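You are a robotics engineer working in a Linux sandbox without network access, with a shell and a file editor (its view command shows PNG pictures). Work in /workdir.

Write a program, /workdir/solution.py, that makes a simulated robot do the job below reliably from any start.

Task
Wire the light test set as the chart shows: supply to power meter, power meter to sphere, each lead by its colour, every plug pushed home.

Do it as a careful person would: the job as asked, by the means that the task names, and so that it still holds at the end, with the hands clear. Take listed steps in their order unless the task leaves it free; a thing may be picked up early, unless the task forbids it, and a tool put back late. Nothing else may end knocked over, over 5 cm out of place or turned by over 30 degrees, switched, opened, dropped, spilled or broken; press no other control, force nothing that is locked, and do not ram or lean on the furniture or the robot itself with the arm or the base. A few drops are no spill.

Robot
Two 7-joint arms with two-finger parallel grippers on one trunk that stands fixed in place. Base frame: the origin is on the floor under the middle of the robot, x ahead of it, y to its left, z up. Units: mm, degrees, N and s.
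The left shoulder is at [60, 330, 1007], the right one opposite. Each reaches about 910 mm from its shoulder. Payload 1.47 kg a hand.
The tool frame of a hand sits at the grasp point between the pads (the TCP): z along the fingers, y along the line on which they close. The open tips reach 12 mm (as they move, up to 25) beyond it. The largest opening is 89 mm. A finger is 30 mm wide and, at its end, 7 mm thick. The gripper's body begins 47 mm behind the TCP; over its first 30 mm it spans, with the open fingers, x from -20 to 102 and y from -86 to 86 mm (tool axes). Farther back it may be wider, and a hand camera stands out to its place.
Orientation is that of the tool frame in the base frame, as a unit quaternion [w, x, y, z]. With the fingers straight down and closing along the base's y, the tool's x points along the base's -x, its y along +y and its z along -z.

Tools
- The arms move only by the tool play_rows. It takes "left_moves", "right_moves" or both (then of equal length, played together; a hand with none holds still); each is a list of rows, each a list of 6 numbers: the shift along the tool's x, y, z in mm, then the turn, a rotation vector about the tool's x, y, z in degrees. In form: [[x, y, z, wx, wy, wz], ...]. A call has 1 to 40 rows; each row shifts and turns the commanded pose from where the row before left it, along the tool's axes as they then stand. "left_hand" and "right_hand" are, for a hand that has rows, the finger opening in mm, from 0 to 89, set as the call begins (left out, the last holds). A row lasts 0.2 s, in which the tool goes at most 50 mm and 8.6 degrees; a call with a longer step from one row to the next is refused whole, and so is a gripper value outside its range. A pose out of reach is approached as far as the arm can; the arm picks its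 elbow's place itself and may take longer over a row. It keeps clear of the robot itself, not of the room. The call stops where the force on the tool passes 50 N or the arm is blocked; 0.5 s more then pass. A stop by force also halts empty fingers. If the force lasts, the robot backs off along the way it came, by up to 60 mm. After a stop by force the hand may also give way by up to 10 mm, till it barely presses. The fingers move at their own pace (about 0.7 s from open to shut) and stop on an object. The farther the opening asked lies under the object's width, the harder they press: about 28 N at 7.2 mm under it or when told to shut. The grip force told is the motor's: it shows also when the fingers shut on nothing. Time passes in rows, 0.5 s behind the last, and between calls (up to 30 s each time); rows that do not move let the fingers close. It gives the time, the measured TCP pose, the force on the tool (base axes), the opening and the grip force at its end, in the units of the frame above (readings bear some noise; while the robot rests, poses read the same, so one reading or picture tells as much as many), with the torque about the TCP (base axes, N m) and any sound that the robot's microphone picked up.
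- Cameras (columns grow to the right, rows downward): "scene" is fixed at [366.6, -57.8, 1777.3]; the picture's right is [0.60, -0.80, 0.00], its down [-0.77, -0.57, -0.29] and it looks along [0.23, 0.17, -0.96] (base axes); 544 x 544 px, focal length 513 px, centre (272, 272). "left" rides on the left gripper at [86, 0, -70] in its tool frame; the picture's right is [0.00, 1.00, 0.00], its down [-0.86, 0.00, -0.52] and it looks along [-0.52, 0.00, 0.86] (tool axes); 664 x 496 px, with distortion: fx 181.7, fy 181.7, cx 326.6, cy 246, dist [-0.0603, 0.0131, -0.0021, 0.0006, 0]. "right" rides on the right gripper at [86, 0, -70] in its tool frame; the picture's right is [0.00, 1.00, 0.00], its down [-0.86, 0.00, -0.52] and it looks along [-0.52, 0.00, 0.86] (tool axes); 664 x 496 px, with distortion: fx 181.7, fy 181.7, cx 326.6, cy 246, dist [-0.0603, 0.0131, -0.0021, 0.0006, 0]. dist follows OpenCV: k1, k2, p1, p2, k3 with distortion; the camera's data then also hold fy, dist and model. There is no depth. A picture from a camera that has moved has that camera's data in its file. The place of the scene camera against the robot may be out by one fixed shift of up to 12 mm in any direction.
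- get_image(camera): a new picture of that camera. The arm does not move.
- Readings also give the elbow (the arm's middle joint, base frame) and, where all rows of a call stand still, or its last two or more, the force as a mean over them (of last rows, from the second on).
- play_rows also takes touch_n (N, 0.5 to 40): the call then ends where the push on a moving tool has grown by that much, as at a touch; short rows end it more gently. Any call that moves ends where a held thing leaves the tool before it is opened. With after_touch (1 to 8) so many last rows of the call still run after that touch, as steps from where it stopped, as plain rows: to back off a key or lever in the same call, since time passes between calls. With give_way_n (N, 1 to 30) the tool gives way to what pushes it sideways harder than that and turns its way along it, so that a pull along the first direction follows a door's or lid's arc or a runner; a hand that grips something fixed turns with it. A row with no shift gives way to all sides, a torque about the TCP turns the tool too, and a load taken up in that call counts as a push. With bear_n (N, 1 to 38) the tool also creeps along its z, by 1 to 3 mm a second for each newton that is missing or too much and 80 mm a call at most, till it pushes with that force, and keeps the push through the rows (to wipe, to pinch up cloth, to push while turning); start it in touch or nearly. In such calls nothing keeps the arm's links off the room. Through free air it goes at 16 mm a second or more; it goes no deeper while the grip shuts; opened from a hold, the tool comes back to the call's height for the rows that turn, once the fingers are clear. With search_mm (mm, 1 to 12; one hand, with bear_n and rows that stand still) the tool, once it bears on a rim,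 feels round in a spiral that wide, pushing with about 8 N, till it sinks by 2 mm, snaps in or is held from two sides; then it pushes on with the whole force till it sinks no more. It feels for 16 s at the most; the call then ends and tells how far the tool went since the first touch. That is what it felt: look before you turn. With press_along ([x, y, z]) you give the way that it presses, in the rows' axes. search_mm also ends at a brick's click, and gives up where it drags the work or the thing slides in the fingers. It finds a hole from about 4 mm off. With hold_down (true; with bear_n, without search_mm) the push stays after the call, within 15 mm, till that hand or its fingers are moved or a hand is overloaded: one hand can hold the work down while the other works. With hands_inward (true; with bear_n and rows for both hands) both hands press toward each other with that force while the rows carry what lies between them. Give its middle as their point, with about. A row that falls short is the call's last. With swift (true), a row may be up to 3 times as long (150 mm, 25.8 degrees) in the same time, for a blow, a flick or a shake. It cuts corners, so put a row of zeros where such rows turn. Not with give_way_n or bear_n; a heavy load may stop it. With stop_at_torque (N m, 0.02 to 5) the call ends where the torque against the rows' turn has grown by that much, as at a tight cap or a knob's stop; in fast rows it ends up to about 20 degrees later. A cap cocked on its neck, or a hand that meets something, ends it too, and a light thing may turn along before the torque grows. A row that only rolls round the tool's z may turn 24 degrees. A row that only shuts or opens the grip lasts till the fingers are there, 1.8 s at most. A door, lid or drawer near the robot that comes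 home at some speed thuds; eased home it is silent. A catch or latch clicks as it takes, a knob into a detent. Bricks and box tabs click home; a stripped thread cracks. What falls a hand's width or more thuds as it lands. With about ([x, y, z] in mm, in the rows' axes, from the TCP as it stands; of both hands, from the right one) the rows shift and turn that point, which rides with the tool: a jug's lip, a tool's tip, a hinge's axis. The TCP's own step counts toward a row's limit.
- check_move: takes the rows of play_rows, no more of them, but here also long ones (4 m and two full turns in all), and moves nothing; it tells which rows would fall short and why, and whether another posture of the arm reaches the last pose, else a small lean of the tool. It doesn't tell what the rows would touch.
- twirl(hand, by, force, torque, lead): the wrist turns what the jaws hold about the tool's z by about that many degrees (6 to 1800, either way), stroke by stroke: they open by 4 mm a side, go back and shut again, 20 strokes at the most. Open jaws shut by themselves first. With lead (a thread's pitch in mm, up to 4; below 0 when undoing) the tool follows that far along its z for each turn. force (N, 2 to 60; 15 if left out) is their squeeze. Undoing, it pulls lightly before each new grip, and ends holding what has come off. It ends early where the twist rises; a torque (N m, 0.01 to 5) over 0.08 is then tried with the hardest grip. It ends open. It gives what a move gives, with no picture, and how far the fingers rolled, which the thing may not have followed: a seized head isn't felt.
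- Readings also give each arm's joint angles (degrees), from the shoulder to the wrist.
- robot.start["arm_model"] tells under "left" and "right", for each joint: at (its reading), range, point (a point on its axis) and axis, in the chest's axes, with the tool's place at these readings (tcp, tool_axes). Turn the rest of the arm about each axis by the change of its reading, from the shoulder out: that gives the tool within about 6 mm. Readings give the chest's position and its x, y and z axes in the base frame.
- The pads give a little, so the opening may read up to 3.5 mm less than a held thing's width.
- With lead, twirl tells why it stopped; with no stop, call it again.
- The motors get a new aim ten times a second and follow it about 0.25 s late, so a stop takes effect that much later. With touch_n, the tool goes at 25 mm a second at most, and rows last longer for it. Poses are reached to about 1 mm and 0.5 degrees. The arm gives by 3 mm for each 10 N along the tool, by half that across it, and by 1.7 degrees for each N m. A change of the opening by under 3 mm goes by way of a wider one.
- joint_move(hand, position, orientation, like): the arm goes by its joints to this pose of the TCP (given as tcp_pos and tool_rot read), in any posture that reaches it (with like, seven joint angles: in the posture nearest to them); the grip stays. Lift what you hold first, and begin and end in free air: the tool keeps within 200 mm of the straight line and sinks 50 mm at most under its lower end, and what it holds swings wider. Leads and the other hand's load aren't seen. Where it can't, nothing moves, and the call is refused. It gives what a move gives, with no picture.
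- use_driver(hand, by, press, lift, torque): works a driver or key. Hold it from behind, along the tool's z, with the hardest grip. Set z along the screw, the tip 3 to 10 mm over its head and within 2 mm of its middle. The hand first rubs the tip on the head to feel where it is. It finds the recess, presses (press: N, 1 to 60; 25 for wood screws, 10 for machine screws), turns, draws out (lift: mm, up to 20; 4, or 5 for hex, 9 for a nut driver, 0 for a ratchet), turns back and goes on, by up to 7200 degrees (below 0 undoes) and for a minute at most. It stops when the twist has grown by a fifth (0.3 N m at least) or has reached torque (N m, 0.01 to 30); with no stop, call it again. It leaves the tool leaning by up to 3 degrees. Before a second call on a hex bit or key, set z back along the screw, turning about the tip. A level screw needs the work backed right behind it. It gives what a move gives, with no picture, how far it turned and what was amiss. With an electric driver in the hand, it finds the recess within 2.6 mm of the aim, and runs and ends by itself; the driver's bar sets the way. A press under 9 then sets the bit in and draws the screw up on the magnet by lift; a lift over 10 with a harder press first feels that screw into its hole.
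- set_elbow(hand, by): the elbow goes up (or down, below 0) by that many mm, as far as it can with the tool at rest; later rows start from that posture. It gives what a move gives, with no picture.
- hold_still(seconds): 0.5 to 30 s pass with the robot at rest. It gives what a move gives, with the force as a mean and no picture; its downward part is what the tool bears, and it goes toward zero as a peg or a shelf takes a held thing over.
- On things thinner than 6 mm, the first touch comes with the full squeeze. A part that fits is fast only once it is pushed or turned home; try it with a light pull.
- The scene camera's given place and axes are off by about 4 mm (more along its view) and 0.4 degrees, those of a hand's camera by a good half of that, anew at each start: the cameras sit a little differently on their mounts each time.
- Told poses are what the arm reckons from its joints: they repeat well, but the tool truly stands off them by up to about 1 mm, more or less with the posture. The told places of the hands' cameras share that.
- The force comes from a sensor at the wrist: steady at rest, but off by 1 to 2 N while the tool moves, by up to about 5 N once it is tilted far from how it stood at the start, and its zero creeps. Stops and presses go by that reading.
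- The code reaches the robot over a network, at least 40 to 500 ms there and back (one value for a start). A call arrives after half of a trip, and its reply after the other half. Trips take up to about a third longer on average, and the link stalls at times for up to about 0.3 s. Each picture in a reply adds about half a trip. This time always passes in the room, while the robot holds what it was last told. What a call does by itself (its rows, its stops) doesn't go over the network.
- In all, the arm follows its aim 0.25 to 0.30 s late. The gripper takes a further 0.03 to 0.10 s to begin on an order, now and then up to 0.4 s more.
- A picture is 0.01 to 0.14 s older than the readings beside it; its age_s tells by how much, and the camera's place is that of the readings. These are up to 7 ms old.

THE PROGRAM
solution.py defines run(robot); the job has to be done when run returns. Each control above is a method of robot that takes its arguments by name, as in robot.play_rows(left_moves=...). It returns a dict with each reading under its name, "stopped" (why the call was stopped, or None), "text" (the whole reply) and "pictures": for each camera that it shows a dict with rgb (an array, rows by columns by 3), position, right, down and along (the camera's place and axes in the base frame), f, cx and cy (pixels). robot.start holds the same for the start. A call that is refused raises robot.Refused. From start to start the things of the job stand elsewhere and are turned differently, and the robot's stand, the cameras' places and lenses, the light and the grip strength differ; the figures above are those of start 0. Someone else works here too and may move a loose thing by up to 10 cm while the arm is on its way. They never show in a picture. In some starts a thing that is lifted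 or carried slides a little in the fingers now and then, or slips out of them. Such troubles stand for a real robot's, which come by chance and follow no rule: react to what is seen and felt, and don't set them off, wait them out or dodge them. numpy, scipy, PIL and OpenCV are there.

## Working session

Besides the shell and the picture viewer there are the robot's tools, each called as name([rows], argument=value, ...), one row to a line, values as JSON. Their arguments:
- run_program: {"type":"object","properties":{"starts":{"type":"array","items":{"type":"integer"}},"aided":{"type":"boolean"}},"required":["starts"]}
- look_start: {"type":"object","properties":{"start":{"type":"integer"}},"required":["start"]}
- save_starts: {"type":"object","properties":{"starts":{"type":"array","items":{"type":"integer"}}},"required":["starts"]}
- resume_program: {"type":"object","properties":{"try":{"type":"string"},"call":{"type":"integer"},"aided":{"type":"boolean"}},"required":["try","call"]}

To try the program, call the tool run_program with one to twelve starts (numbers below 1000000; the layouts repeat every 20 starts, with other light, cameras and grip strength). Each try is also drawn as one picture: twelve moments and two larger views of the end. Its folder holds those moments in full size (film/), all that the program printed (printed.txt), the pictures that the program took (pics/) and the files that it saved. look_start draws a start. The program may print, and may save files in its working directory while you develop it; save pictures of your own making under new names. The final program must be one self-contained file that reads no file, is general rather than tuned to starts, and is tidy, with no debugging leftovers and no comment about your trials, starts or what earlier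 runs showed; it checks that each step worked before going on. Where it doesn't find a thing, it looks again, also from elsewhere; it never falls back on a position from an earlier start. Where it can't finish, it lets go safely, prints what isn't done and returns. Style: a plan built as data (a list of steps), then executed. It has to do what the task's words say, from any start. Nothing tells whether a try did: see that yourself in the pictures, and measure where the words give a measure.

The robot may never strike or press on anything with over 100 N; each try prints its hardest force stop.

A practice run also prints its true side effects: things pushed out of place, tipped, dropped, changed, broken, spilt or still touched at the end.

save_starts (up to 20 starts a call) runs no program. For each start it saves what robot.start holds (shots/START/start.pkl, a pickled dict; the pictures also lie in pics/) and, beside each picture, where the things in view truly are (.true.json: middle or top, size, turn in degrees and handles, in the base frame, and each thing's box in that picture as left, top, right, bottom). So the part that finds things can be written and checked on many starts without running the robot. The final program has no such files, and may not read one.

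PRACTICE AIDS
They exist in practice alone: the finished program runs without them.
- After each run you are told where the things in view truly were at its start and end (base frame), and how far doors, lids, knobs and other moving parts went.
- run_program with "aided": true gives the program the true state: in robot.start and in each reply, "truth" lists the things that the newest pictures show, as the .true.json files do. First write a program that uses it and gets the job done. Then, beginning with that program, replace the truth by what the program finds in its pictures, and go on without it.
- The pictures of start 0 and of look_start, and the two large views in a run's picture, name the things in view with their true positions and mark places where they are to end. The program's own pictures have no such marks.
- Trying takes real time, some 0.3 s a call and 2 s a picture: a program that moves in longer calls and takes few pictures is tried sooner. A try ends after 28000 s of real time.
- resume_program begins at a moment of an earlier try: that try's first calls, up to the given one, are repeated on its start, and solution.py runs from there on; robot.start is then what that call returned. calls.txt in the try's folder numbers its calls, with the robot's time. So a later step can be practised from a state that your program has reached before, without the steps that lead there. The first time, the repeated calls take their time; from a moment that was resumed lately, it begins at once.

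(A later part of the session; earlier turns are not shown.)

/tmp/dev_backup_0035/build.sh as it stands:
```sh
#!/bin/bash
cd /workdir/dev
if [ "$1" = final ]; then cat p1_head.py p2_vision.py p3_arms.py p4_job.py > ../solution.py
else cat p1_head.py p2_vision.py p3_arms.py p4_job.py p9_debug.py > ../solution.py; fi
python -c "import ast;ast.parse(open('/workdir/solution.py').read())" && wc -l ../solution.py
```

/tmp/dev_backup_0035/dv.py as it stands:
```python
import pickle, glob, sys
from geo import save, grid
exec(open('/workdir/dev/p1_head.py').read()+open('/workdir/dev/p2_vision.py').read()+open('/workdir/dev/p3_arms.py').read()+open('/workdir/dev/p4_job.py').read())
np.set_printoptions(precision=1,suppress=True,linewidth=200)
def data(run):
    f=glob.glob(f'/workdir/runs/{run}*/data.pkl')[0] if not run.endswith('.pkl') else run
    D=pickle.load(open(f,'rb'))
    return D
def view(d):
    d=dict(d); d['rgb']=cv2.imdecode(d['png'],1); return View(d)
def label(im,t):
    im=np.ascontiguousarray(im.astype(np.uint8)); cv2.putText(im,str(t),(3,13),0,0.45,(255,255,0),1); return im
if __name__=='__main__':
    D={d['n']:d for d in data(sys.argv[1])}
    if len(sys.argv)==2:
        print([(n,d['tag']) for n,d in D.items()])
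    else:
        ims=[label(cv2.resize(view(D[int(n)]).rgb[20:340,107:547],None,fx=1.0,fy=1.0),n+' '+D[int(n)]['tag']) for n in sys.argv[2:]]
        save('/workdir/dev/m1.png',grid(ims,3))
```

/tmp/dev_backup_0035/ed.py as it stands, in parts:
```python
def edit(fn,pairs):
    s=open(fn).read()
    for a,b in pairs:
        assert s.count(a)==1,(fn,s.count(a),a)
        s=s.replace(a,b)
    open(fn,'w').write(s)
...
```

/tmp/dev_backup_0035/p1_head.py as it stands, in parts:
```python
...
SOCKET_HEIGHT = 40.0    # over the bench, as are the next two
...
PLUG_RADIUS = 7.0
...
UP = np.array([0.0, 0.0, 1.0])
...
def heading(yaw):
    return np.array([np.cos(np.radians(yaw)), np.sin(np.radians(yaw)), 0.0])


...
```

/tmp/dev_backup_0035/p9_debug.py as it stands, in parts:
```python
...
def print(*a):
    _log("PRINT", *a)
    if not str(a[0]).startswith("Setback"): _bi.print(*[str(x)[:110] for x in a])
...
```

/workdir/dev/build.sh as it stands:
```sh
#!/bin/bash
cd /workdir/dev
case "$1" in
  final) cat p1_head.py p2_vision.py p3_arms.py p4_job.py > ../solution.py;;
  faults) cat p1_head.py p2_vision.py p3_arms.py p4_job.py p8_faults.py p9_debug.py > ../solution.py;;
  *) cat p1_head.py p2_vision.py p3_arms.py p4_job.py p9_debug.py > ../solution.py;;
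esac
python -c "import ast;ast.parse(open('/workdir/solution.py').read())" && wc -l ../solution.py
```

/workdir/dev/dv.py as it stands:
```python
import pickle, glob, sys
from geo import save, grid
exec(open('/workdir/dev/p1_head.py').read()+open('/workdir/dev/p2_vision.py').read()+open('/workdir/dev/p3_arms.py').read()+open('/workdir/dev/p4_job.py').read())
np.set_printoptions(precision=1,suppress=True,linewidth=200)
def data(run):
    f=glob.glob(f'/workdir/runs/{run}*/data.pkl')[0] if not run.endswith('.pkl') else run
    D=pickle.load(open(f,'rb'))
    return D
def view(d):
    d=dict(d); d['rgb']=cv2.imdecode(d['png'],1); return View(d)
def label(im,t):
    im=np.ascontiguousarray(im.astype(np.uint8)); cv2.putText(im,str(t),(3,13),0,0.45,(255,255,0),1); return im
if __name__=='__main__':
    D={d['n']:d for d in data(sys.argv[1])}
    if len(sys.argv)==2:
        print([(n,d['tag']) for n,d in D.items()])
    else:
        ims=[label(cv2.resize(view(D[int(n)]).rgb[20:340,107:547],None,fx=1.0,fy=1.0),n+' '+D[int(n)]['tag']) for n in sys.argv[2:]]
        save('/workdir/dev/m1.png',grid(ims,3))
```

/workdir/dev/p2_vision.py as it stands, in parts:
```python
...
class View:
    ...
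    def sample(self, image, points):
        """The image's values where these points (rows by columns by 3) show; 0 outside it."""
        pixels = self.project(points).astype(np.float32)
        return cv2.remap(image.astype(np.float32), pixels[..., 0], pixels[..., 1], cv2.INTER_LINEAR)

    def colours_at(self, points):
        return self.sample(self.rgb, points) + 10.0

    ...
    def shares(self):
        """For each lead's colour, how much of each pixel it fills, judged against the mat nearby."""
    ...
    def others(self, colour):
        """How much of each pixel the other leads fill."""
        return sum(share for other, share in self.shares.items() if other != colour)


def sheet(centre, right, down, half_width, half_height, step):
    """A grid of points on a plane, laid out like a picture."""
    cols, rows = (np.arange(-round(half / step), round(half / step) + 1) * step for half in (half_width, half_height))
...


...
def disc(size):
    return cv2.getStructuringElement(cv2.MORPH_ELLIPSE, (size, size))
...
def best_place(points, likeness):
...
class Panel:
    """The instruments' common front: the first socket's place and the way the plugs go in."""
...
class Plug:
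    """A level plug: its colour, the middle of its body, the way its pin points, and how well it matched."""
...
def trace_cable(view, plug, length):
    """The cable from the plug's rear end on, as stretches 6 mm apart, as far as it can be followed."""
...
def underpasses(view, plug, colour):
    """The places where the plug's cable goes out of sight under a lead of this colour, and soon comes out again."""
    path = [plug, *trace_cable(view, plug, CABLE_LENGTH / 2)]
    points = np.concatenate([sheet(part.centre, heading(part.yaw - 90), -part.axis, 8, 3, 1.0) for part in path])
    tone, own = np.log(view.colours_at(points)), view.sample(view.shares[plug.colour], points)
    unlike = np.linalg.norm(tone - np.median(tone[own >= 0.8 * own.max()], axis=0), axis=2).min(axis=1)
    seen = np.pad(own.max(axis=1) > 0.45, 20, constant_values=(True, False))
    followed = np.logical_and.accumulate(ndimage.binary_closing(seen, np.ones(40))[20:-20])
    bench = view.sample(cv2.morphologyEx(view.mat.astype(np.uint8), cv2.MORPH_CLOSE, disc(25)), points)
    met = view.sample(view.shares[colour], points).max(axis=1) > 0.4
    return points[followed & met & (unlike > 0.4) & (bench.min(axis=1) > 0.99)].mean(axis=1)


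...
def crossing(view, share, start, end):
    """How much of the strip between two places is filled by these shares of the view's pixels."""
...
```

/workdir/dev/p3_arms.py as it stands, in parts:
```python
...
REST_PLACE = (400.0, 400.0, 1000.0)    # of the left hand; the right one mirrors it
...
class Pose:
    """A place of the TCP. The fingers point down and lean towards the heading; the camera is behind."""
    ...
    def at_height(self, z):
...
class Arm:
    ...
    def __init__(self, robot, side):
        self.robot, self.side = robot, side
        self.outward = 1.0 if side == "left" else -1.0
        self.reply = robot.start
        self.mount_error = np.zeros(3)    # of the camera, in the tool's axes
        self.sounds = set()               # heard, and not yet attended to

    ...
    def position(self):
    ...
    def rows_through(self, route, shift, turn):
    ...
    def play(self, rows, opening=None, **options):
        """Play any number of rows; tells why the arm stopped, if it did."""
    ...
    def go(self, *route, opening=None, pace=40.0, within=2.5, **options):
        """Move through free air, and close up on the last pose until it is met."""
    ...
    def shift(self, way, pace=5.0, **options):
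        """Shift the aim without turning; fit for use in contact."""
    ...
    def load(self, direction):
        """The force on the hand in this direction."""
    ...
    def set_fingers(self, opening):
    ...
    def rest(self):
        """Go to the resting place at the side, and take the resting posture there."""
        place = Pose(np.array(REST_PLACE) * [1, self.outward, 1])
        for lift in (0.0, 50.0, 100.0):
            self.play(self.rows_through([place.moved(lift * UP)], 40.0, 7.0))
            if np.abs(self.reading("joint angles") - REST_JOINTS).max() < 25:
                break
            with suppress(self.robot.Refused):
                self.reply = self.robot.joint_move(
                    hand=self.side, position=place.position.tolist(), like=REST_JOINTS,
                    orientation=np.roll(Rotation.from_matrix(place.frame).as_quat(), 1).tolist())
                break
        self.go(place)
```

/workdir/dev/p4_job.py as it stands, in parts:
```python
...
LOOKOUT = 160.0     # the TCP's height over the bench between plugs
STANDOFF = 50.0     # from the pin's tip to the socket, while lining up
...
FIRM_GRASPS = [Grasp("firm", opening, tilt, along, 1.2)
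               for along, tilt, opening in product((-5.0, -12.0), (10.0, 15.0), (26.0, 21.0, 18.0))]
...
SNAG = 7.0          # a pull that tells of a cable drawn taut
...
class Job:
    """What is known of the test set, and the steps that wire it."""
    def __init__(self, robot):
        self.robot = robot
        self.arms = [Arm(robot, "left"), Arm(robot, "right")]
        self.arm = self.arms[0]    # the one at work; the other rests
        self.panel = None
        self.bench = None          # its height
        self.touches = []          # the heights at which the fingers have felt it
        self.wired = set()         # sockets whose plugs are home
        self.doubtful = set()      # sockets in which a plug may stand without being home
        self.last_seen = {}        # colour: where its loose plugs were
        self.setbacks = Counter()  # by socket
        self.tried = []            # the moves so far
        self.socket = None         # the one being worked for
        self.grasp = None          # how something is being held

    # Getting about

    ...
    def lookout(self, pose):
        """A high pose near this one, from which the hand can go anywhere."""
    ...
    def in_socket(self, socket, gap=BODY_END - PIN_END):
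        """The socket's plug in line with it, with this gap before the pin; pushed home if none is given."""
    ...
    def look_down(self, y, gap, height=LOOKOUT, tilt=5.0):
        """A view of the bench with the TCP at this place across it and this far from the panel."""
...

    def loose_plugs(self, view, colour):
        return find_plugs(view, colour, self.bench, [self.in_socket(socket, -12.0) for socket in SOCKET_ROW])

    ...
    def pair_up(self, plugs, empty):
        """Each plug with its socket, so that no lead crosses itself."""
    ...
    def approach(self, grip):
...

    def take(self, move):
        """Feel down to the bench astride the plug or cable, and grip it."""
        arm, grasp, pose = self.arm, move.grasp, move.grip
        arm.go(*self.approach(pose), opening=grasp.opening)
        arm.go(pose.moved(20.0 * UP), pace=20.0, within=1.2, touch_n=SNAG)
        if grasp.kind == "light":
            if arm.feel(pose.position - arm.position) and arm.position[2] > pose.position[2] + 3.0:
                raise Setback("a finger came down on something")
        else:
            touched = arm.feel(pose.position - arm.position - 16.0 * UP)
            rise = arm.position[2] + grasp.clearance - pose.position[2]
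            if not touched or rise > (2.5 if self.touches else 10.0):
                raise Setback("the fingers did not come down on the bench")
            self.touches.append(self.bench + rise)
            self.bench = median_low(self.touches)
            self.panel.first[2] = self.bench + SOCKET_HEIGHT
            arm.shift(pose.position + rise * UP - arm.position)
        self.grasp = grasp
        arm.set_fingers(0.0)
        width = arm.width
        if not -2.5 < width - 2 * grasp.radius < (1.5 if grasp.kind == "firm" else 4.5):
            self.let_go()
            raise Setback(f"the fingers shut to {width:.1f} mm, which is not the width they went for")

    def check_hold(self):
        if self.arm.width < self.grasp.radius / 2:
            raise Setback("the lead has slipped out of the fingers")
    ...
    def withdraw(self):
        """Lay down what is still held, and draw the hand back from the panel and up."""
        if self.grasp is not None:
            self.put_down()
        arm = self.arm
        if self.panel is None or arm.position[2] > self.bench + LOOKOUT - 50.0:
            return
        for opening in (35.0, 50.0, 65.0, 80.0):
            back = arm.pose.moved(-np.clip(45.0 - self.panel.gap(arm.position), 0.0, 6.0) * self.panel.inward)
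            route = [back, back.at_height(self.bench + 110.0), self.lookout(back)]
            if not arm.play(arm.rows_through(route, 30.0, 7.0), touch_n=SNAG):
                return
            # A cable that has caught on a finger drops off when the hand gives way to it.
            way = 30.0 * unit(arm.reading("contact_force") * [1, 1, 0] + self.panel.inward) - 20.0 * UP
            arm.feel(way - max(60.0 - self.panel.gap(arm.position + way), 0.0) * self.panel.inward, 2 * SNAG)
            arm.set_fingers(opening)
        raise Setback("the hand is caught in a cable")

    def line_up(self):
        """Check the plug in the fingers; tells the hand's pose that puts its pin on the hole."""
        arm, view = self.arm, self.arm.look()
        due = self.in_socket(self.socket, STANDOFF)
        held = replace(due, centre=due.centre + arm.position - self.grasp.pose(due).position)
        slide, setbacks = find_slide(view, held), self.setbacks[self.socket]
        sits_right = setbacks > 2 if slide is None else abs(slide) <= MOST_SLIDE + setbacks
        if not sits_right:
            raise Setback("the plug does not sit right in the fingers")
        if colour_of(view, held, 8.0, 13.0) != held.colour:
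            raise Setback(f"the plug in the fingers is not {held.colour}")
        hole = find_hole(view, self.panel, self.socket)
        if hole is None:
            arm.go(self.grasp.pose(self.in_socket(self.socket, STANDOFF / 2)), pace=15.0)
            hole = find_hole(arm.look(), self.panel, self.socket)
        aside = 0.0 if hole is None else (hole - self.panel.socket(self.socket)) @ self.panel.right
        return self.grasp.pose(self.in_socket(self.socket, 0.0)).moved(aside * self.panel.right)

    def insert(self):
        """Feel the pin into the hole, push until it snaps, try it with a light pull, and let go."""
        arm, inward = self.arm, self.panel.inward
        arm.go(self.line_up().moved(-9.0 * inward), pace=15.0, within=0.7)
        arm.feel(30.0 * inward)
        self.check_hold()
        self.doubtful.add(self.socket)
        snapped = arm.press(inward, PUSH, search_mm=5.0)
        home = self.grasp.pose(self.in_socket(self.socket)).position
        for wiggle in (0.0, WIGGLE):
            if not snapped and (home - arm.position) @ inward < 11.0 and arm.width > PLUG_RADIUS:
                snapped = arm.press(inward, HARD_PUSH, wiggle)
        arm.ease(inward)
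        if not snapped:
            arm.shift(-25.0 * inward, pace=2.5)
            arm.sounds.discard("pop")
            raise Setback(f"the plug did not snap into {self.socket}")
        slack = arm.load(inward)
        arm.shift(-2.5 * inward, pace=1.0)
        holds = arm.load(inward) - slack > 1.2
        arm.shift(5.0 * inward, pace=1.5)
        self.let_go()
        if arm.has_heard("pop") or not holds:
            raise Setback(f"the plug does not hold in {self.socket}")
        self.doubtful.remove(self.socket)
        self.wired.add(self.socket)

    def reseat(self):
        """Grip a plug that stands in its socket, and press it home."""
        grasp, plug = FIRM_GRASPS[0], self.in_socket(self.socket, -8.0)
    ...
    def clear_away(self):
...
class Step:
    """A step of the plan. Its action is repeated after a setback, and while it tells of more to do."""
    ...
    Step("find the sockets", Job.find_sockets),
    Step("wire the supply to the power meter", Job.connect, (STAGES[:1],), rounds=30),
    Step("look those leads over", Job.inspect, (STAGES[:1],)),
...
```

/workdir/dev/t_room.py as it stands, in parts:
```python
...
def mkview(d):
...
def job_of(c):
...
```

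```bash
cd /workdir/dev; cat ../runs/01[3-9]_*/log.txt ../runs/024*/log.txt | grep -o "stopped in row.*" | sed -E 's/row [0-9]+/row N/; s/(left|right) hand//' | cut -c1-70 | sort | uniq -c; grep -l TRAPS ../runs/01[3-9]_*/log.txt ../runs/02[0-4]*/log.txt; cat > t_x.py <<'E'
from t_room import *
def one(r):
    out=[]
    L=open(r+'/log.txt').read().splitlines()
    D={d['n']:d for d in pickle.load(open(r+'/data.pkl','rb'))}
    pics=[]
    for l in L:
        if '> locate' in l: pics=[]
        m=re.search(r'picture .* (\d+)$',l)
        if m: pics.append(int(m.group(1)))
        if '< locate' in l and pics:
            plugs=[Plug(c,np.array([float(x) for x in p.split()]),float(y)) for c,p,y in re.findall(r'<(\w+) \[([^\]]*)\] (-?\d+)',l)]
            if not plugs or plugs[0].colour in('red','black'): continue
            d=D[pics[0]]; j=job_of(dict(pics=[d])); v=mkview(d)
            empty=[s for s in STAGES[1] if s not in j.wired]
            for plug,s in j.pair_up(plugs,empty):
                for c in ('red','black'):
                    x=crossing(v,v.shares[c],plug.centre,j.in_socket(s,STANDOFF).centre)
                    if x: out.append((os.path.basename(r),pics[0],plug.colour,s,c,x,len(underpasses(v,plug,c))))
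    return out
if __name__=='__main__':
    R=sorted(glob.glob('/workdir/runs/01[6-9]_*')+glob.glob('/workdir/runs/024_*'))
    for o in Pool(6).map(one,R):
        for l in o: print(*l)
E
nproc; python t_x.py
```

```text
    342 stopped in row N (): it sank and bears again, or is held fro the right
    247 stopped in row N (): it sank and bears again, or is held from the left
    763 stopped in row N (): the force on the tool changed by as mu
    573 stopped in row N (): the force on the tool changed by as muc
      1 stopped in row N (): the force on the tool changed by as muc heard: th
      9 stopped in row N (): the force on the tool changed by as much
     12 stopped in row N (): the force on the tool changed by as much as was a
      1 stopped in row N (): the held thing left the tool; the comm
      1 stopped in row N (): the held thing left the tool; the comm heard: thu
      2 stopped in row N (): the held thing left the tool; the commanded pose 
../runs/015_start38/log.txt
../runs/015_start58/log.txt
../runs/017_start74/log.txt
../runs/017_start78/log.txt
../runs/018_start94/log.txt
../runs/018_start98/log.txt
../runs/019_start107/log.txt
../runs/019_start111/log.txt
../runs/019_start117/log.txt
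../runs/019_start118/log.txt
../runs/024_start999991/log.txt
2
016_start60 116 yellow meter OUT L black 5 0
016_start60 116 blue meter OUT N black 17 0
016_start60 116 blue sphere N black 15 0
016_start60 141 blue meter OUT N black 15 0
016_start60 141 blue sphere N black 9 0
016_start60 163 blue sphere N black 1 0
016_start61 126 yellow meter OUT L black 5 0
016_start61 126 yellow sphere L black 3 0
016_start61 126 blue meter OUT N black 12 0
016_start61 126 blue sphere N black 15 0
016_start61 150 yellow sphere L black 6 0
016_start61 150 blue meter OUT N black 16 0
016_start61 150 blue sphere N black 15 0
016_start61 172 blue sphere N black 13 0
016_start62 206 yellow sphere L black 3 0
016_start62 206 blue meter OUT N black 11 0
016_start62 206 blue sphere N black 4 0
016_start63 125 yellow sphere L black 13 0
016_start63 125 blue sphere N black 14 0
016_start63 150 yellow sphere L black 12 0
016_start63 169 yellow sphere L black 13 0
016_start63 188 yellow sphere L black 13 0
016_start63 233 yellow meter OUT L black 1 0
016_start63 256 yellow meter OUT L black 24 0
016_start64 116 yellow meter OUT L black 2 0
016_start64 116 blue meter OUT N black 8 0
016_start64 116 blue sphere N black 16 0
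016_start64 142 yellow meter OUT L black 2 0
016_start64 164 yellow meter OUT L black 9 0
016_start65 168 yellow meter OUT L black 9 0
016_start65 168 yellow sphere L black 9 0
016_start65 168 blue sphere N black 15 0
016_start65 193 yellow meter OUT L black 5 0
016_start65 193 blue sphere N black 14 0
016_start65 215 blue sphere N black 14 0
016_start66 118 yellow sphere L black 14 0
016_start66 118 blue meter OUT N black 1 0
016_start66 118 blue sphere N black 13 0
016_start66 142 yellow sphere L black 11 0
016_start66 142 blue sphere N black 12 0
016_start66 163 blue sphere N black 10 0
016_start66 185 blue sphere N black 2 0
016_start67 119 yellow meter OUT L black 12 0
016_start67 119 blue meter OUT N black 13 0
016_start67 119 blue sphere N black 3 0
016_start67 144 blue meter OUT N black 12 0
016_start67 144 blue sphere N black 6 0
016_start67 165 blue sphere N black 9 0
016_start68 116 yellow meter OUT L black 9 0
016_start68 116 yellow sphere L black 16 0
016_start68 116 blue sphere N black 8 0
016_start68 140 yellow meter OUT L black 10 0
016_start68 161 yellow meter OUT L black 7 0
016_start69 142 yellow meter OUT L black 6 0
016_start69 142 blue meter OUT N black 16 0
016_start69 142 blue sphere N black 20 0
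016_start69 166 yellow meter OUT L black 6 0
016_start69 166 blue meter OUT N black 16 0
016_start69 187 yellow meter OUT L black 7 0
016_start69 208 yellow meter OUT L black 8 0
016_start70 139 yellow meter OUT L black 9 0
016_start70 139 blue meter OUT N black 6 0
016_start70 139 blue sphere N black 19 0
016_start70 163 blue meter OUT N black 8 0
016_start70 163 blue sphere N black 19 0
016_start70 185 blue sphere N black 20 0
016_start71 162 blue meter OUT N black 1 0
017_start45 169 yellow meter OUT L black 11 0
017_start45 169 yellow sphere L black 10 0
017_start45 169 blue sphere N black 13 0
017_start45 194 yellow meter OUT L black 2 0
017_start45 194 blue sphere N black 15 0
017_start45 216 blue sphere N black 13 0
017_start72 118 blue meter OUT N black 10 0
017_start72 118 blue sphere N black 5 0
017_start72 142 yellow sphere L black 2 0
017_start72 142 blue meter OUT N black 11 0
017_start72 142 blue sphere N black 1 0
017_start73 179 yellow meter OUT L black 6 0
017_start73 204 yellow meter OUT L black 4 0
017_start73 226 yellow meter OUT L black 23 0
017_start74 139 yellow meter OUT L black 8 0
017_start74 139 blue meter OUT N black 2 0
017_start74 164 blue meter OUT N black 5 0
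017_start74 186 blue meter OUT N black 8 0
017_start75 122 yellow meter OUT L black 8 0
017_start75 122 blue meter OUT N black 2 0
017_start75 122 blue sphere N black 4 0
017_start75 147 yellow meter OUT L black 8 0
017_start75 168 yellow meter OUT L black 10 0
017_start76 116 yellow meter OUT L black 14 0
017_start76 116 yellow sphere L black 15 0
017_start76 116 blue meter OUT N black 1 0
017_start76 116 blue sphere N black 4 0
017_start76 141 yellow meter OUT L black 16 0
017_start76 141 yellow sphere L black 4 0
017_start76 162 yellow meter OUT L black 11 0
017_start76 162 yellow sphere L black 2 0
017_start76 184 yellow sphere L black 3 0
017_start77 121 yellow sphere L black 12 0
017_start77 121 blue meter OUT N black 15 0
017_start77 121 blue sphere N black 8 0
017_start78 131 yellow meter OUT L black 29 17
017_start78 131 yellow sphere L black 3 0
017_start78 131 blue sphere N black 2 0
017_start78 156 yellow meter OUT L black 12 0
017_start78 156 blue sphere N black 4 0
017_start78 169 yellow meter OUT L black 28 0
017_start78 169 blue sphere N black 3 0
017_start78 190 yellow meter OUT L black 24 0
017_start78 190 blue sphere N black 3 0
017_start78 213 yellow meter OUT L black 1 0
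017_start78 213 blue sphere N black 3 0
017_start78 240 blue sphere N black 1 0
017_start79 159 yellow meter OUT L black 9 0
017_start79 159 blue meter OUT N black 17 0
017_start79 159 blue sphere N black 10 0
017_start79 184 yellow meter OUT L black 10 0
017_start79 184 blue meter OUT N black 12 0
017_start79 206 yellow meter OUT L black 10 0
018_start113 140 yellow meter OUT L black 10 0
018_start113 164 yellow meter OUT L black 4 0
018_start113 185 yellow meter OUT L black 25 0
018_start80 116 yellow meter OUT L black 6 0
018_start80 116 blue meter OUT N black 13 0
018_start80 116 blue sphere N black 12 0
018_start80 141 blue meter OUT N black 10 0
018_start80 141 blue sphere N black 7 0
018_start80 162 blue sphere N black 2 0
018_start82 162 yellow sphere L black 1 0
018_start82 162 blue meter OUT N black 16 0
018_start82 162 blue sphere N black 6 0
018_start83 122 yellow sphere L black 12 0
018_start83 122 blue sphere N black 15 0
018_start83 147 yellow sphere L black 13 0
018_start85 167 yellow meter OUT L black 17 0
018_start85 167 yellow sphere L black 8 0
018_start85 167 blue sphere N black 13 0
018_start85 192 yellow meter OUT L black 1 0
018_start85 192 blue sphere N black 17 0
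018_start85 213 blue sphere N black 13 0
018_start87 121 yellow meter OUT L black 13 0
018_start87 121 blue meter OUT N black 13 0
018_start87 121 blue sphere N black 4 0
018_start87 145 blue meter OUT N black 11 0
018_start87 145 blue sphere N black 7 0
018_start87 166 blue sphere N black 8 0
018_start89 141 blue meter OUT N black 13 0
018_start89 141 blue sphere N black 18 0
018_start89 166 blue meter OUT N black 16 0
018_start89 188 yellow meter OUT L black 2 0
018_start93 142 yellow meter OUT L black 5 0
018_start93 166 yellow meter OUT L black 7 0
018_start93 188 yellow meter OUT L black 24 0
018_start94 141 yellow meter OUT L black 9 0
018_start94 141 blue meter OUT N black 2 0
018_start94 166 blue meter OUT N black 6 0
018_start94 188 blue meter OUT N black 8 0
018_start96 117 yellow meter OUT L black 19 0
018_start96 117 yellow sphere L black 25 0
018_start96 117 blue meter OUT N black 2 0
018_start96 117 blue sphere N black 4 0
018_start96 142 yellow meter OUT L black 21 0
018_start96 142 yellow sphere L black 5 0
018_start96 163 yellow meter OUT L black 16 0
018_start96 163 yellow sphere L black 1 0
018_start96 185 yellow meter OUT L black 3 0
018_start96 185 yellow sphere L black 10 0
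018_start96 217 yellow meter OUT L black 7 0
018_start96 217 yellow sphere L black 18 0
018_start96 243 yellow meter OUT L black 2 0
018_start98 132 yellow meter OUT L black 25 20
018_start98 132 yellow sphere L black 3 0
018_start98 132 blue sphere N black 6 0
018_start98 157 yellow meter OUT L black 5 0
018_start98 157 blue sphere N black 3 0
018_start98 180 blue sphere N black 7 0
018_start99 141 yellow meter OUT L black 11 0
018_start99 141 blue meter OUT N black 19 0
018_start99 141 blue sphere N black 8 0
018_start99 165 yellow meter OUT L black 10 0
018_start99 165 blue meter OUT N black 12 0
018_start99 186 yellow meter OUT L black 11 0
019_start100 221 yellow meter OUT L black 4 0
019_start100 221 blue meter OUT N black 12 0
019_start100 221 blue sphere N black 11 0
019_start100 247 blue meter OUT N black 12 0
019_start100 247 blue sphere N black 6 0
019_start100 269 blue sphere N black 1 0
019_start101 236 yellow meter OUT L black 7 0
019_start101 236 yellow sphere L black 1 0
019_start101 236 blue meter OUT N black 13 0
019_start101 236 blue sphere N black 13 0
019_start101 259 yellow sphere L black 4 0
019_start101 259 blue meter OUT N black 13 0
019_start101 259 blue sphere N black 15 0
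019_start101 289 yellow sphere L black 3 0
019_start101 289 blue meter OUT N black 13 0
019_start101 289 blue sphere N black 15 0
019_start101 311 blue sphere N black 11 0
019_start102 187 yellow sphere L black 5 0
019_start102 187 blue meter OUT N black 14 0
019_start102 187 blue sphere N black 5 0
019_start102 231 yellow sphere L black 9 0
019_start104 134 blue meter OUT N black 7 0
019_start104 134 blue sphere N black 14 0
019_start104 159 yellow meter OUT L black 2 0
019_start104 159 blue meter OUT N black 2 0
019_start104 180 yellow meter OUT L black 4 0
019_start105 166 yellow meter OUT L black 9 0
019_start105 166 yellow sphere L black 8 0
019_start105 166 blue sphere N black 13 0
019_start105 191 yellow meter OUT L black 2 0
019_start105 191 blue sphere N black 15 0
019_start105 210 blue sphere N black 17 0
019_start105 238 blue sphere N black 14 0
019_start105 302 blue sphere N black 5 0
019_start105 458 blue meter OUT N black 6 0
019_start105 506 blue meter OUT N black 6 0
019_start107 141 yellow meter OUT L black 14 0
019_start107 141 blue meter OUT N black 14 0
019_start107 141 blue sphere N black 2 0
019_start107 165 blue meter OUT N black 15 0
019_start107 165 blue sphere N black 7 0
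019_start107 185 blue sphere N black 5 0
019_start107 205 yellow sphere L black 10 1
019_start107 205 blue meter OUT N black 10 0
019_start107 205 blue sphere N black 14 0
019_start107 228 yellow sphere L black 16 0
019_start111 248 blue sphere N black 6 0
019_start111 268 blue sphere N black 8 0
019_start111 290 blue sphere N black 8 0
019_start111 311 blue sphere N black 9 0
019_start116 190 yellow meter OUT L black 14 0
019_start116 190 yellow sphere L black 26 0
019_start116 190 blue meter OUT N black 2 0
019_start116 190 blue sphere N black 4 0
019_start116 215 yellow meter OUT L black 18 0
019_start116 215 yellow sphere L black 8 0
019_start116 237 yellow meter OUT L black 17 0
019_start116 237 yellow sphere L black 1 0
019_start116 261 yellow meter OUT L black 14 0
019_start116 261 yellow sphere L black 1 0
019_start116 284 yellow meter OUT L black 12 0
019_start116 284 yellow sphere L black 2 0
019_start116 304 yellow meter OUT L black 2 0
019_start116 304 yellow sphere L black 1 0
019_start116 325 yellow sphere L black 16 0
019_start117 179 yellow sphere L black 14 6
019_start117 179 blue meter OUT N black 16 0
019_start117 179 blue sphere N black 13 0
019_start117 201 blue meter OUT N black 10 0
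019_start118 385 yellow meter OUT L black 30 14
019_start118 385 yellow sphere L black 3 0
019_start118 385 blue sphere N black 6 0
019_start118 410 yellow meter OUT L black 37 0
019_start118 410 blue sphere N black 5 0
019_start118 433 yellow meter OUT L black 5 0
019_start118 433 blue sphere N black 5 0
019_start118 455 yellow meter OUT L black 6 0
019_start118 455 blue sphere N black 5 0
024_start389710 141 yellow meter OUT L black 7 0
024_start389710 141 blue meter OUT N black 5 0
024_start389710 141 blue sphere N black 19 0
024_start389710 166 blue meter OUT N black 6 0
024_start389710 166 blue sphere N black 15 0
024_start389710 187 blue sphere N black 16 0
024_start389710 209 blue meter OUT N black 3 0
024_start500000 147 yellow meter OUT L black 3 0
024_start500000 147 blue meter OUT N black 11 0
024_start500000 147 blue sphere N black 9 0
024_start500000 173 blue meter OUT N black 10 0
024_start500000 173 blue sphere N black 7 0
024_start500000 195 blue sphere N black 1 0
024_start999991 166 blue meter OUT N black 1 6
024_start999991 528 blue meter OUT N black 1 0
```

```bash
cd /workdir/dev; cat > t_x.py <<'E'
from t_room import *
def under2(view, plug, colour):
    path = [plug, *trace_cable(view, plug, CABLE_LENGTH / 2)]
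    points = np.concatenate([sheet(part.centre, heading(part.yaw - 90), -part.axis, 8, 3, 1.0) for part in path])
    tone, own = np.log(view.colours_at(points)), view.sample(view.shares[plug.colour], points)
    unlike = np.linalg.norm(tone - np.median(tone[own >= 0.8 * own.max()], axis=0), axis=2).min(axis=1)
    seen = np.pad(own.max(axis=1) > 0.45, 20, constant_values=(True, False))
    followed = np.logical_and.accumulate(ndimage.binary_closing(seen, np.ones(40))[20:-20])
    bench = view.sample(cv2.morphologyEx(view.mat.astype(np.uint8), cv2.MORPH_CLOSE, disc(25)), points)
    over = view.sample(view.shares[colour], points)
    met = (over.max(axis=1) > 0.4)
    ok=followed & met & (unlike > 0.4) & (bench.min(axis=1) > 0.99)
    main = 2 * over.sum(axis=1) > view.sample(view.others(plug.colour), points).sum(axis=1)
    return int(ok.sum()), int((ok&main).sum())
def one(r):
    out=[]
    L=open(r+'/log.txt').read().splitlines()
    D={d['n']:d for d in pickle.load(open(r+'/data.pkl','rb'))}
    pics=[]; plugs=[]
    for l in L:
        if '> locate' in l: pics=[]; plugs=[]
        if '> take' in l: plugs=[]
        m=re.search(r'picture .* (\d+)$',l)
        todo=[]
        if m:
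            pics.append(int(m.group(1))); todo=pics[-1:]
        if '< locate' in l and pics:
            plugs=[Plug(c,np.array([float(x) for x in p.split()]),float(y)) for c,p,y in re.findall(r'<(\w+) \[([^\]]*)\] (-?\d+)',l)]
            todo=pics
        for n in todo:
            if not plugs or D[n]['tag']!='look_down': continue
            v=mkview(D[n])
            for plug in plugs:
                for c in CHROMA:
                    if c==plug.colour or (plug.colour in ('red','black') and c in ('yellow','blue')): continue
                    a,b=under2(v,plug,c)
                    if a and (a!=b or (plug.colour in('yellow','blue') and c in('red','black'))): out.append((os.path.basename(r),n,plug.colour,'under',c,a,b))
    return out
if __name__=='__main__':
    R=[f'/workdir/runs/{x}' for x in '015_start38 015_start58 017_start74 017_start78 018_start94 018_start98 019_start107 019_start111 019_start117 019_start118 024_start999991 018_start96 018_start85 016_start62 016_start65'.split()]
    for o in Pool(2).map(one,R):
        for l in o: print(*l)
E
time python t_x.py
```

```text
015_start38 130 yellow under black 18 18
015_start38 134 yellow under black 15 15
015_start38 137 yellow under black 8 8
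015_start58 131 yellow under black 20 20
015_start58 134 yellow under black 18 18
015_start58 137 yellow under black 14 14
015_start58 156 yellow under black 18 18
015_start58 177 yellow under black 4 4
015_start58 180 yellow under black 16 16
017_start74 189 blue under black 2 0
017_start78 131 yellow under black 17 17
017_start78 135 yellow under black 17 17
017_start78 138 yellow under black 13 13
017_start78 172 yellow under black 1 1
018_start94 191 blue under black 5 0
018_start94 197 blue under black 1 0
018_start98 132 yellow under black 20 20
018_start98 136 yellow under black 17 17
018_start98 139 yellow under black 16 16
019_start107 185 yellow under black 2 0
019_start107 205 yellow under black 1 0
019_start111 206 blue under black 1 0
019_start117 179 yellow under black 6 0
019_start117 182 yellow under black 9 0
019_start118 385 yellow under black 14 14
019_start118 388 yellow under black 11 11
019_start118 391 yellow under black 6 6
019_start118 413 yellow under black 1 1
024_start999991 166 blue under black 6 0
016_start62 230 yellow under black 1 0
real	0m58.759s
user	1m53.161s
sys	0m1.232s
```

```bash
cd /workdir/dev; cat ed.py; python - <<'E'
from ed import *
edit('p2_vision.py',[('''    met = view.sample(view.shares[colour], points).max(axis=1) > 0.4
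''','''    over, others = view.sample(view.shares[colour], points), view.sample(view.others(plug.colour), points)
    met = (over.max(axis=1) > 0.4) & (over.sum(axis=1) > others.sum(axis=1) / 2)
''')])
edit('p3_arms.py',[('''        self.reply = robot.start
''','''        self.resting_place = Pose(np.array(REST_PLACE) * [1, self.outward, 1])
        self.reply = robot.start
'''),('''        place = Pose(np.array(REST_PLACE) * [1, self.outward, 1])
''','''        place = self.resting_place
''')])
edit('p4_job.py',[
('''        self.grasp = None          # how something is being held
''','''        self.grasp = None          # how something is being held
        self.wary = False          # whether a cable may lie round a finger
'''),
('''    def loose_plugs(self, view, colour):
''','''    def feel_bench(self):
        """Touch a bare spot of the mat, to learn its height more closely than pictures tell it."""
        middle = self.in_socket("meter IN L", 100.0).centre - (SOCKET_HEIGHT - PLUG_RADIUS) * UP
        view = self.look_down(middle[1], 60.0)
        points = sheet(middle, self.panel.right, self.panel.inward, 150, 70, 2.0)
        bare = np.pad(view.sample(view.mat, points) > 0.5, 1)
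        spot, _ = best_place(points, ndimage.distance_transform_edt(bare)[1:-1, 1:-1])
        pose = FIRM_GRASPS[0].pose(Plug("", spot, self.panel.yaw))
        self.come_down(FIRM_GRASPS[0], pose)
        self.arm.go(*self.approach(pose)[::-1])

    def loose_plugs(self, view, colour):
'''),
('''    def take(self, move):
        """Feel down to the bench astride the plug or cable, and grip it."""
        arm, grasp, pose = self.arm, move.grasp, move.grip
''','''    def come_down(self, grasp, pose):
        """Feel down to the pose with open fingers; for all but a light grasp, by way of the bench itself."""
        arm = self.arm
'''),
('''            arm.shift(pose.position + rise * UP - arm.position)
        self.grasp = grasp
        arm.set_fingers(0.0)
        width = arm.width
''','''            arm.shift(pose.position + rise * UP - arm.position)

    def take(self, move):
        """Come down astride the plug or cable, and grip it."""
        self.wary = True
        self.come_down(move.grasp, move.grip)
        self.grasp = grasp = move.grasp
        self.arm.set_fingers(0.0)
        width = self.arm.width
'''),
('''        """Lay down what is still held, and draw the hand back from the panel and up."""
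''','''        """Lay down what is still held, and draw the hand back from the panel and up.

        Where a cable may lie round a finger, the hand feels its way on to its resting place, beyond the leads' reach.
        """
'''),
('''        if self.panel is None or arm.position[2] > self.bench + LOOKOUT - 50.0:
            return
        for opening in (35.0, 50.0, 65.0, 80.0):
''','''        if self.panel is None or (arm.position[2] > self.bench + LOOKOUT - 50.0 and not self.wary):
            return
        for pull, opening in ((SNAG, 35.0), (SNAG, 60.0), (SNAG, 80.0), (2 * SNAG, 50.0), (3 * SNAG, 26.0)):
'''),
('''            route = [back, back.at_height(self.bench + 110.0), self.lookout(back)]
            if not arm.play(arm.rows_through(route, 30.0, 7.0), touch_n=SNAG):
                return
''','''            route = [back, back.at_height(self.bench + 110.0), self.lookout(back)] + [arm.resting_place] * self.wary
            self.wary = bool(arm.play(arm.rows_through(route, 30.0, 7.0), touch_n=pull))
            if not self.wary:
                return
'''),
('''            arm.go(self.grasp.pose(self.in_socket(self.socket, STANDOFF / 2)), pace=15.0)
''','''            arm.go(self.grasp.pose(self.in_socket(self.socket, STANDOFF / 2)), pace=15.0, touch_n=SNAG)
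'''),
('''pace=15.0, within=0.7)
''','''pace=15.0, within=0.7, touch_n=SNAG)
'''),
('''        self.doubtful.remove(self.socket)
        self.wired.add(self.socket)

    def reseat''','''        self.doubtful.remove(self.socket)
        self.wired.add(self.socket)
        self.wary = False

    def reseat'''),
('''    Step("wire the supply''','''    Step("feel the bench", Job.feel_bench),
    Step("wire the supply'''),
])
E
./build.sh; grep -n "def come_down" -A34 p4_job.py; awk 'length>120' p[1-4]*.py
```

```text
def edit(fn,pairs):
    s=open(fn).read()
    for a,b in pairs:
        assert s.count(a)==1,(fn,s.count(a),a)
        s=s.replace(a,b)
    open(fn,'w').write(s)
def between(fn,a,b,new):
    s=open(fn).read(); assert s.count(a)==1,(a,s.count(a)); i=s.index(a); j=s.index(b,i)
    open(fn,'w').write(s[:i]+new+s[j:])
1454 ../solution.py
406:    def come_down(self, grasp, pose):
407-        """Feel down to the pose with open fingers; for all but a light grasp, by way of the bench itself."""
408-        arm = self.arm
409-        arm.go(*self.approach(pose), opening=grasp.opening)
410-        arm.go(pose.moved(20.0 * UP), pace=20.0, within=1.2, touch_n=SNAG)
411-        if grasp.kind == "light":
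412-            if arm.feel(pose.position - arm.position) and arm.position[2] > pose.position[2] + 3.0:
413-                raise Setback("a finger came down on something")
414-        else:
415-            touched = arm.feel(pose.position - arm.position - 16.0 * UP)
416-            rise = arm.position[2] + grasp.clearance - pose.position[2]
417-            if not touched or rise > (2.5 if self.touches else 10.0):
418-                raise Setback("the fingers did not come down on the bench")
419-            self.touches.append(self.bench + rise)
420-            self.bench = median_low(self.touches)
421-            self.panel.first[2] = self.bench + SOCKET_HEIGHT
422-            arm.shift(pose.position + rise * UP - arm.position)
423-
424-    def take(self, move):
425-        """Come down astride the plug or cable, and grip it."""
426-        self.wary = True
427-        self.come_down(move.grasp, move.grip)
428-        self.grasp = grasp = move.grasp
429-        self.arm.set_fingers(0.0)
430-        width = self.arm.width
431-        if not -2.5 < width - 2 * grasp.radius < (1.5 if grasp.kind == "firm" else 4.5):
432-            self.let_go()
433-            raise Setback(f"the fingers shut to {width:.1f} mm, which is not the width they went for")
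434-
435-    def check_hold(self):
436-        if self.arm.width < self.grasp.radius / 2:
437-            raise Setback("the lead has slipped out of the fingers")
438-
439-    def carry(self, move):
440-        self.arm.go(*move.route, pace=20.0, touch_n=SNAG)
```

```bash
cd /workdir/dev; cat p1_head.py p2_vision.py p3_arms.py p4_job.py > ../solution.py; cat >> ../solution.py <<'E'

def run(robot):
    job = Job(robot); job.panel = Panel(np.array([712.4, 260.1, 780.0]), 0.0); job.bench = 740.0; job.wary = True
    job.clear_away()
    print("clear", job.wary, job.arm.sounds)
E
cat p9_debug.py >> ../solution.py
```

```text
(no output)
```

resume_program(try="023_start999991", call=277)

```text
start 999991: the program ran to its end; ended at 576 s after 3 calls; force stops 0; side effects: none; picture: runs/029_start999991/film.png
truly, at the start (base frame, mm): red lead middle [494.0, 279.0, 742.0]; red plug middle [612.0, 318.0, 747.0], turned -96.0 degrees; red plug middle [602.0, 219.0, 747.0], turned -96.0 degrees; black lead middle [534.0, 38.0, 742.0]; black plug middle [606.0, 139.0, 747.0], turned -59.0 degrees; black plug middle [657.0, 53.0, 747.0], turned -59.0 degrees; yellow lead middle [496.0, -89.0, 742.0]; yellow plug middle [615.0, -53.0, 747.0], turned -97.0 degrees; yellow plug middle [603.0, -152.0, 747.0], turned -97.0 degrees; blue lead middle [530.0, -248.0, 742.0]; blue plug middle [652.0, -224.0, 747.0], turned -103.0 degrees; blue plug middle [630.0, -321.0, 747.0], turned -103.0 degrees
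truly, at the end (base frame, mm): red lead middle [594.0, 178.0, 760.0]; red plug middle [702.0, 260.0, 780.0], turned -90.0 degrees; red plug middle [702.0, 95.0, 780.0], turned -90.0 degrees; black lead middle [594.0, 116.0, 760.0]; black plug middle [702.0, 200.0, 780.0], turned -89.0 degrees; black plug middle [702.0, 40.0, 780.0], turned -90.0 degrees; yellow lead middle [600.0, -146.0, 763.0]; yellow plug middle [702.0, -40.0, 780.0], turned -90.0 degrees; yellow plug middle [702.0, -260.0, 780.0], turned -90.0 degrees; blue lead middle [567.0, -134.0, 759.0]; blue plug middle [596.0, -153.0, 749.0], turned -111.0 degrees; blue plug middle [701.0, -200.0, 780.0], turned -91.0 degrees
clear False set()
```

```bash
cd /workdir/dev; cut -c1-230 ../runs/029_start999991/log.txt; ./build.sh
```

```text
[ 573.6]     #1 play_rows l 23 {'touch_n': 7.0} p [ 401.7  400.8 1000.4] ytr [-0.3 -0.1  0.1] F [-0.2  0.2 -0.2] w 17.3 J [-111   60 -149] 
[ 574.6]     #2 play_rows l 1 {} p [ 400.3  400.6 1000.2] ytr [ 0.3  0.3 -0.1] F [-0.1 -0.2 -0.3] w 17.3 J [-111   60 -149] 
[ 575.8]     #3 play_rows l 2 {} p [ 399.4  399.4 1000.4] ytr [-0.3 -0.1  0.2] F [-0.6 -0.4 -0.1] w 17.3 J [-111   60 -149] 
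[ 575.8] PRINT clear False set()
[ 575.8] real seconds 18
1454 ../solution.py
```

```bash
cd /workdir/dev; cat p1_head.py p2_vision.py p3_arms.py p4_job.py > ../solution.py; cat >> ../solution.py <<'E'

def run(robot):
    job = Job(robot); job.panel = Panel(np.array([712.4, 260.1, 780.0]), 0.0); job.bench = 740.0; job.wary = True
    arm = job.arm
    print(arm.play(arm.rows_through([arm.resting_place], 30.0, 7.0), touch_n=SNAG))
    job.clear_away()
    print("clear", job.wary, job.arm.sounds)
E
cat p9_debug.py >> ../solution.py
```

```text
(no output)
```

resume_program(try="023_start999991", call=277)

```text
start 999991: the program ran to its end; ended at 577 s after 4 calls; force stops 0; side effects: none; picture: runs/030_start999991/film.png
truly, at the start (base frame, mm): red lead middle [494.0, 279.0, 742.0]; red plug middle [612.0, 318.0, 747.0], turned -96.0 degrees; red plug middle [602.0, 219.0, 747.0], turned -96.0 degrees; black lead middle [534.0, 38.0, 742.0]; black plug middle [606.0, 139.0, 747.0], turned -59.0 degrees; black plug middle [657.0, 53.0, 747.0], turned -59.0 degrees; yellow lead middle [496.0, -89.0, 742.0]; yellow plug middle [615.0, -53.0, 747.0], turned -97.0 degrees; yellow plug middle [603.0, -152.0, 747.0], turned -97.0 degrees; blue lead middle [530.0, -248.0, 742.0]; blue plug middle [652.0, -224.0, 747.0], turned -103.0 degrees; blue plug middle [630.0, -321.0, 747.0], turned -103.0 degrees
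truly, at the end (base frame, mm): red lead middle [594.0, 178.0, 760.0]; red plug middle [702.0, 260.0, 780.0], turned -90.0 degrees; red plug middle [702.0, 95.0, 780.0], turned -90.0 degrees; black lead middle [594.0, 116.0, 760.0]; black plug middle [702.0, 200.0, 780.0], turned -89.0 degrees; black plug middle [702.0, 40.0, 780.0], turned -90.0 degrees; yellow lead middle [601.0, -143.0, 763.0]; yellow plug middle [702.0, -40.0, 780.0], turned -90.0 degrees; yellow plug middle [702.0, -260.0, 780.0], turned -91.0 degrees; blue lead middle [567.0, -129.0, 759.0]; blue plug middle [597.0, -146.0, 749.0], turned -109.0 degrees; blue plug middle [701.0, -200.0, 780.0], turned -91.0 degrees
stopped in row 1 (left hand): the force on the tool changed by as much as was asked; the commanded pose now li
clear False set()
```

```bash
cd /workdir/dev; cut -c1-230 ../runs/030_start999991/log.txt; ./build.sh
```

```text
[ 550.0]     #1 play_rows l 18 {'touch_n': 7.0} p [519.  -76.7 898.5] ytr [116.2   1.7   0. ] F [ 4.3 -3.9 -4. ] w 18.0 J [-101  -46  -43] stopped in row 1 (left hand): the force on the tool changed by as much
[ 550.0] PRINT stopped in row 1 (left hand): the force on the tool changed by as much as was asked; the commanded pose now lies on the row's line, as far along as the tool got
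[ 575.0]     #2 play_rows l 22 {'touch_n': 7.0} p [ 395.6  399.7 1004.8] ytr [ 0.3 -0.6  0.5] F [-0.4 -0.1 -0.4] w 17.3 J [-110   61 -147] 
[ 576.0]     #3 play_rows l 1 {} p [ 400.2  399.8 1000. ] ytr [-0.   0.3 -0.1] F [-0.8  0.2  0.1] w 17.3 J [-110   62 -148] 
[ 577.1]     #4 play_rows l 2 {} p [ 400.   399.6 1000.1] ytr [-0.  -0.1  0.1] F [-0.3 -0.3 -0.1] w 17.3 J [-109   62 -148] 
[ 577.1] PRINT clear False set()
[ 577.1] real seconds 20
1454 ../solution.py
```

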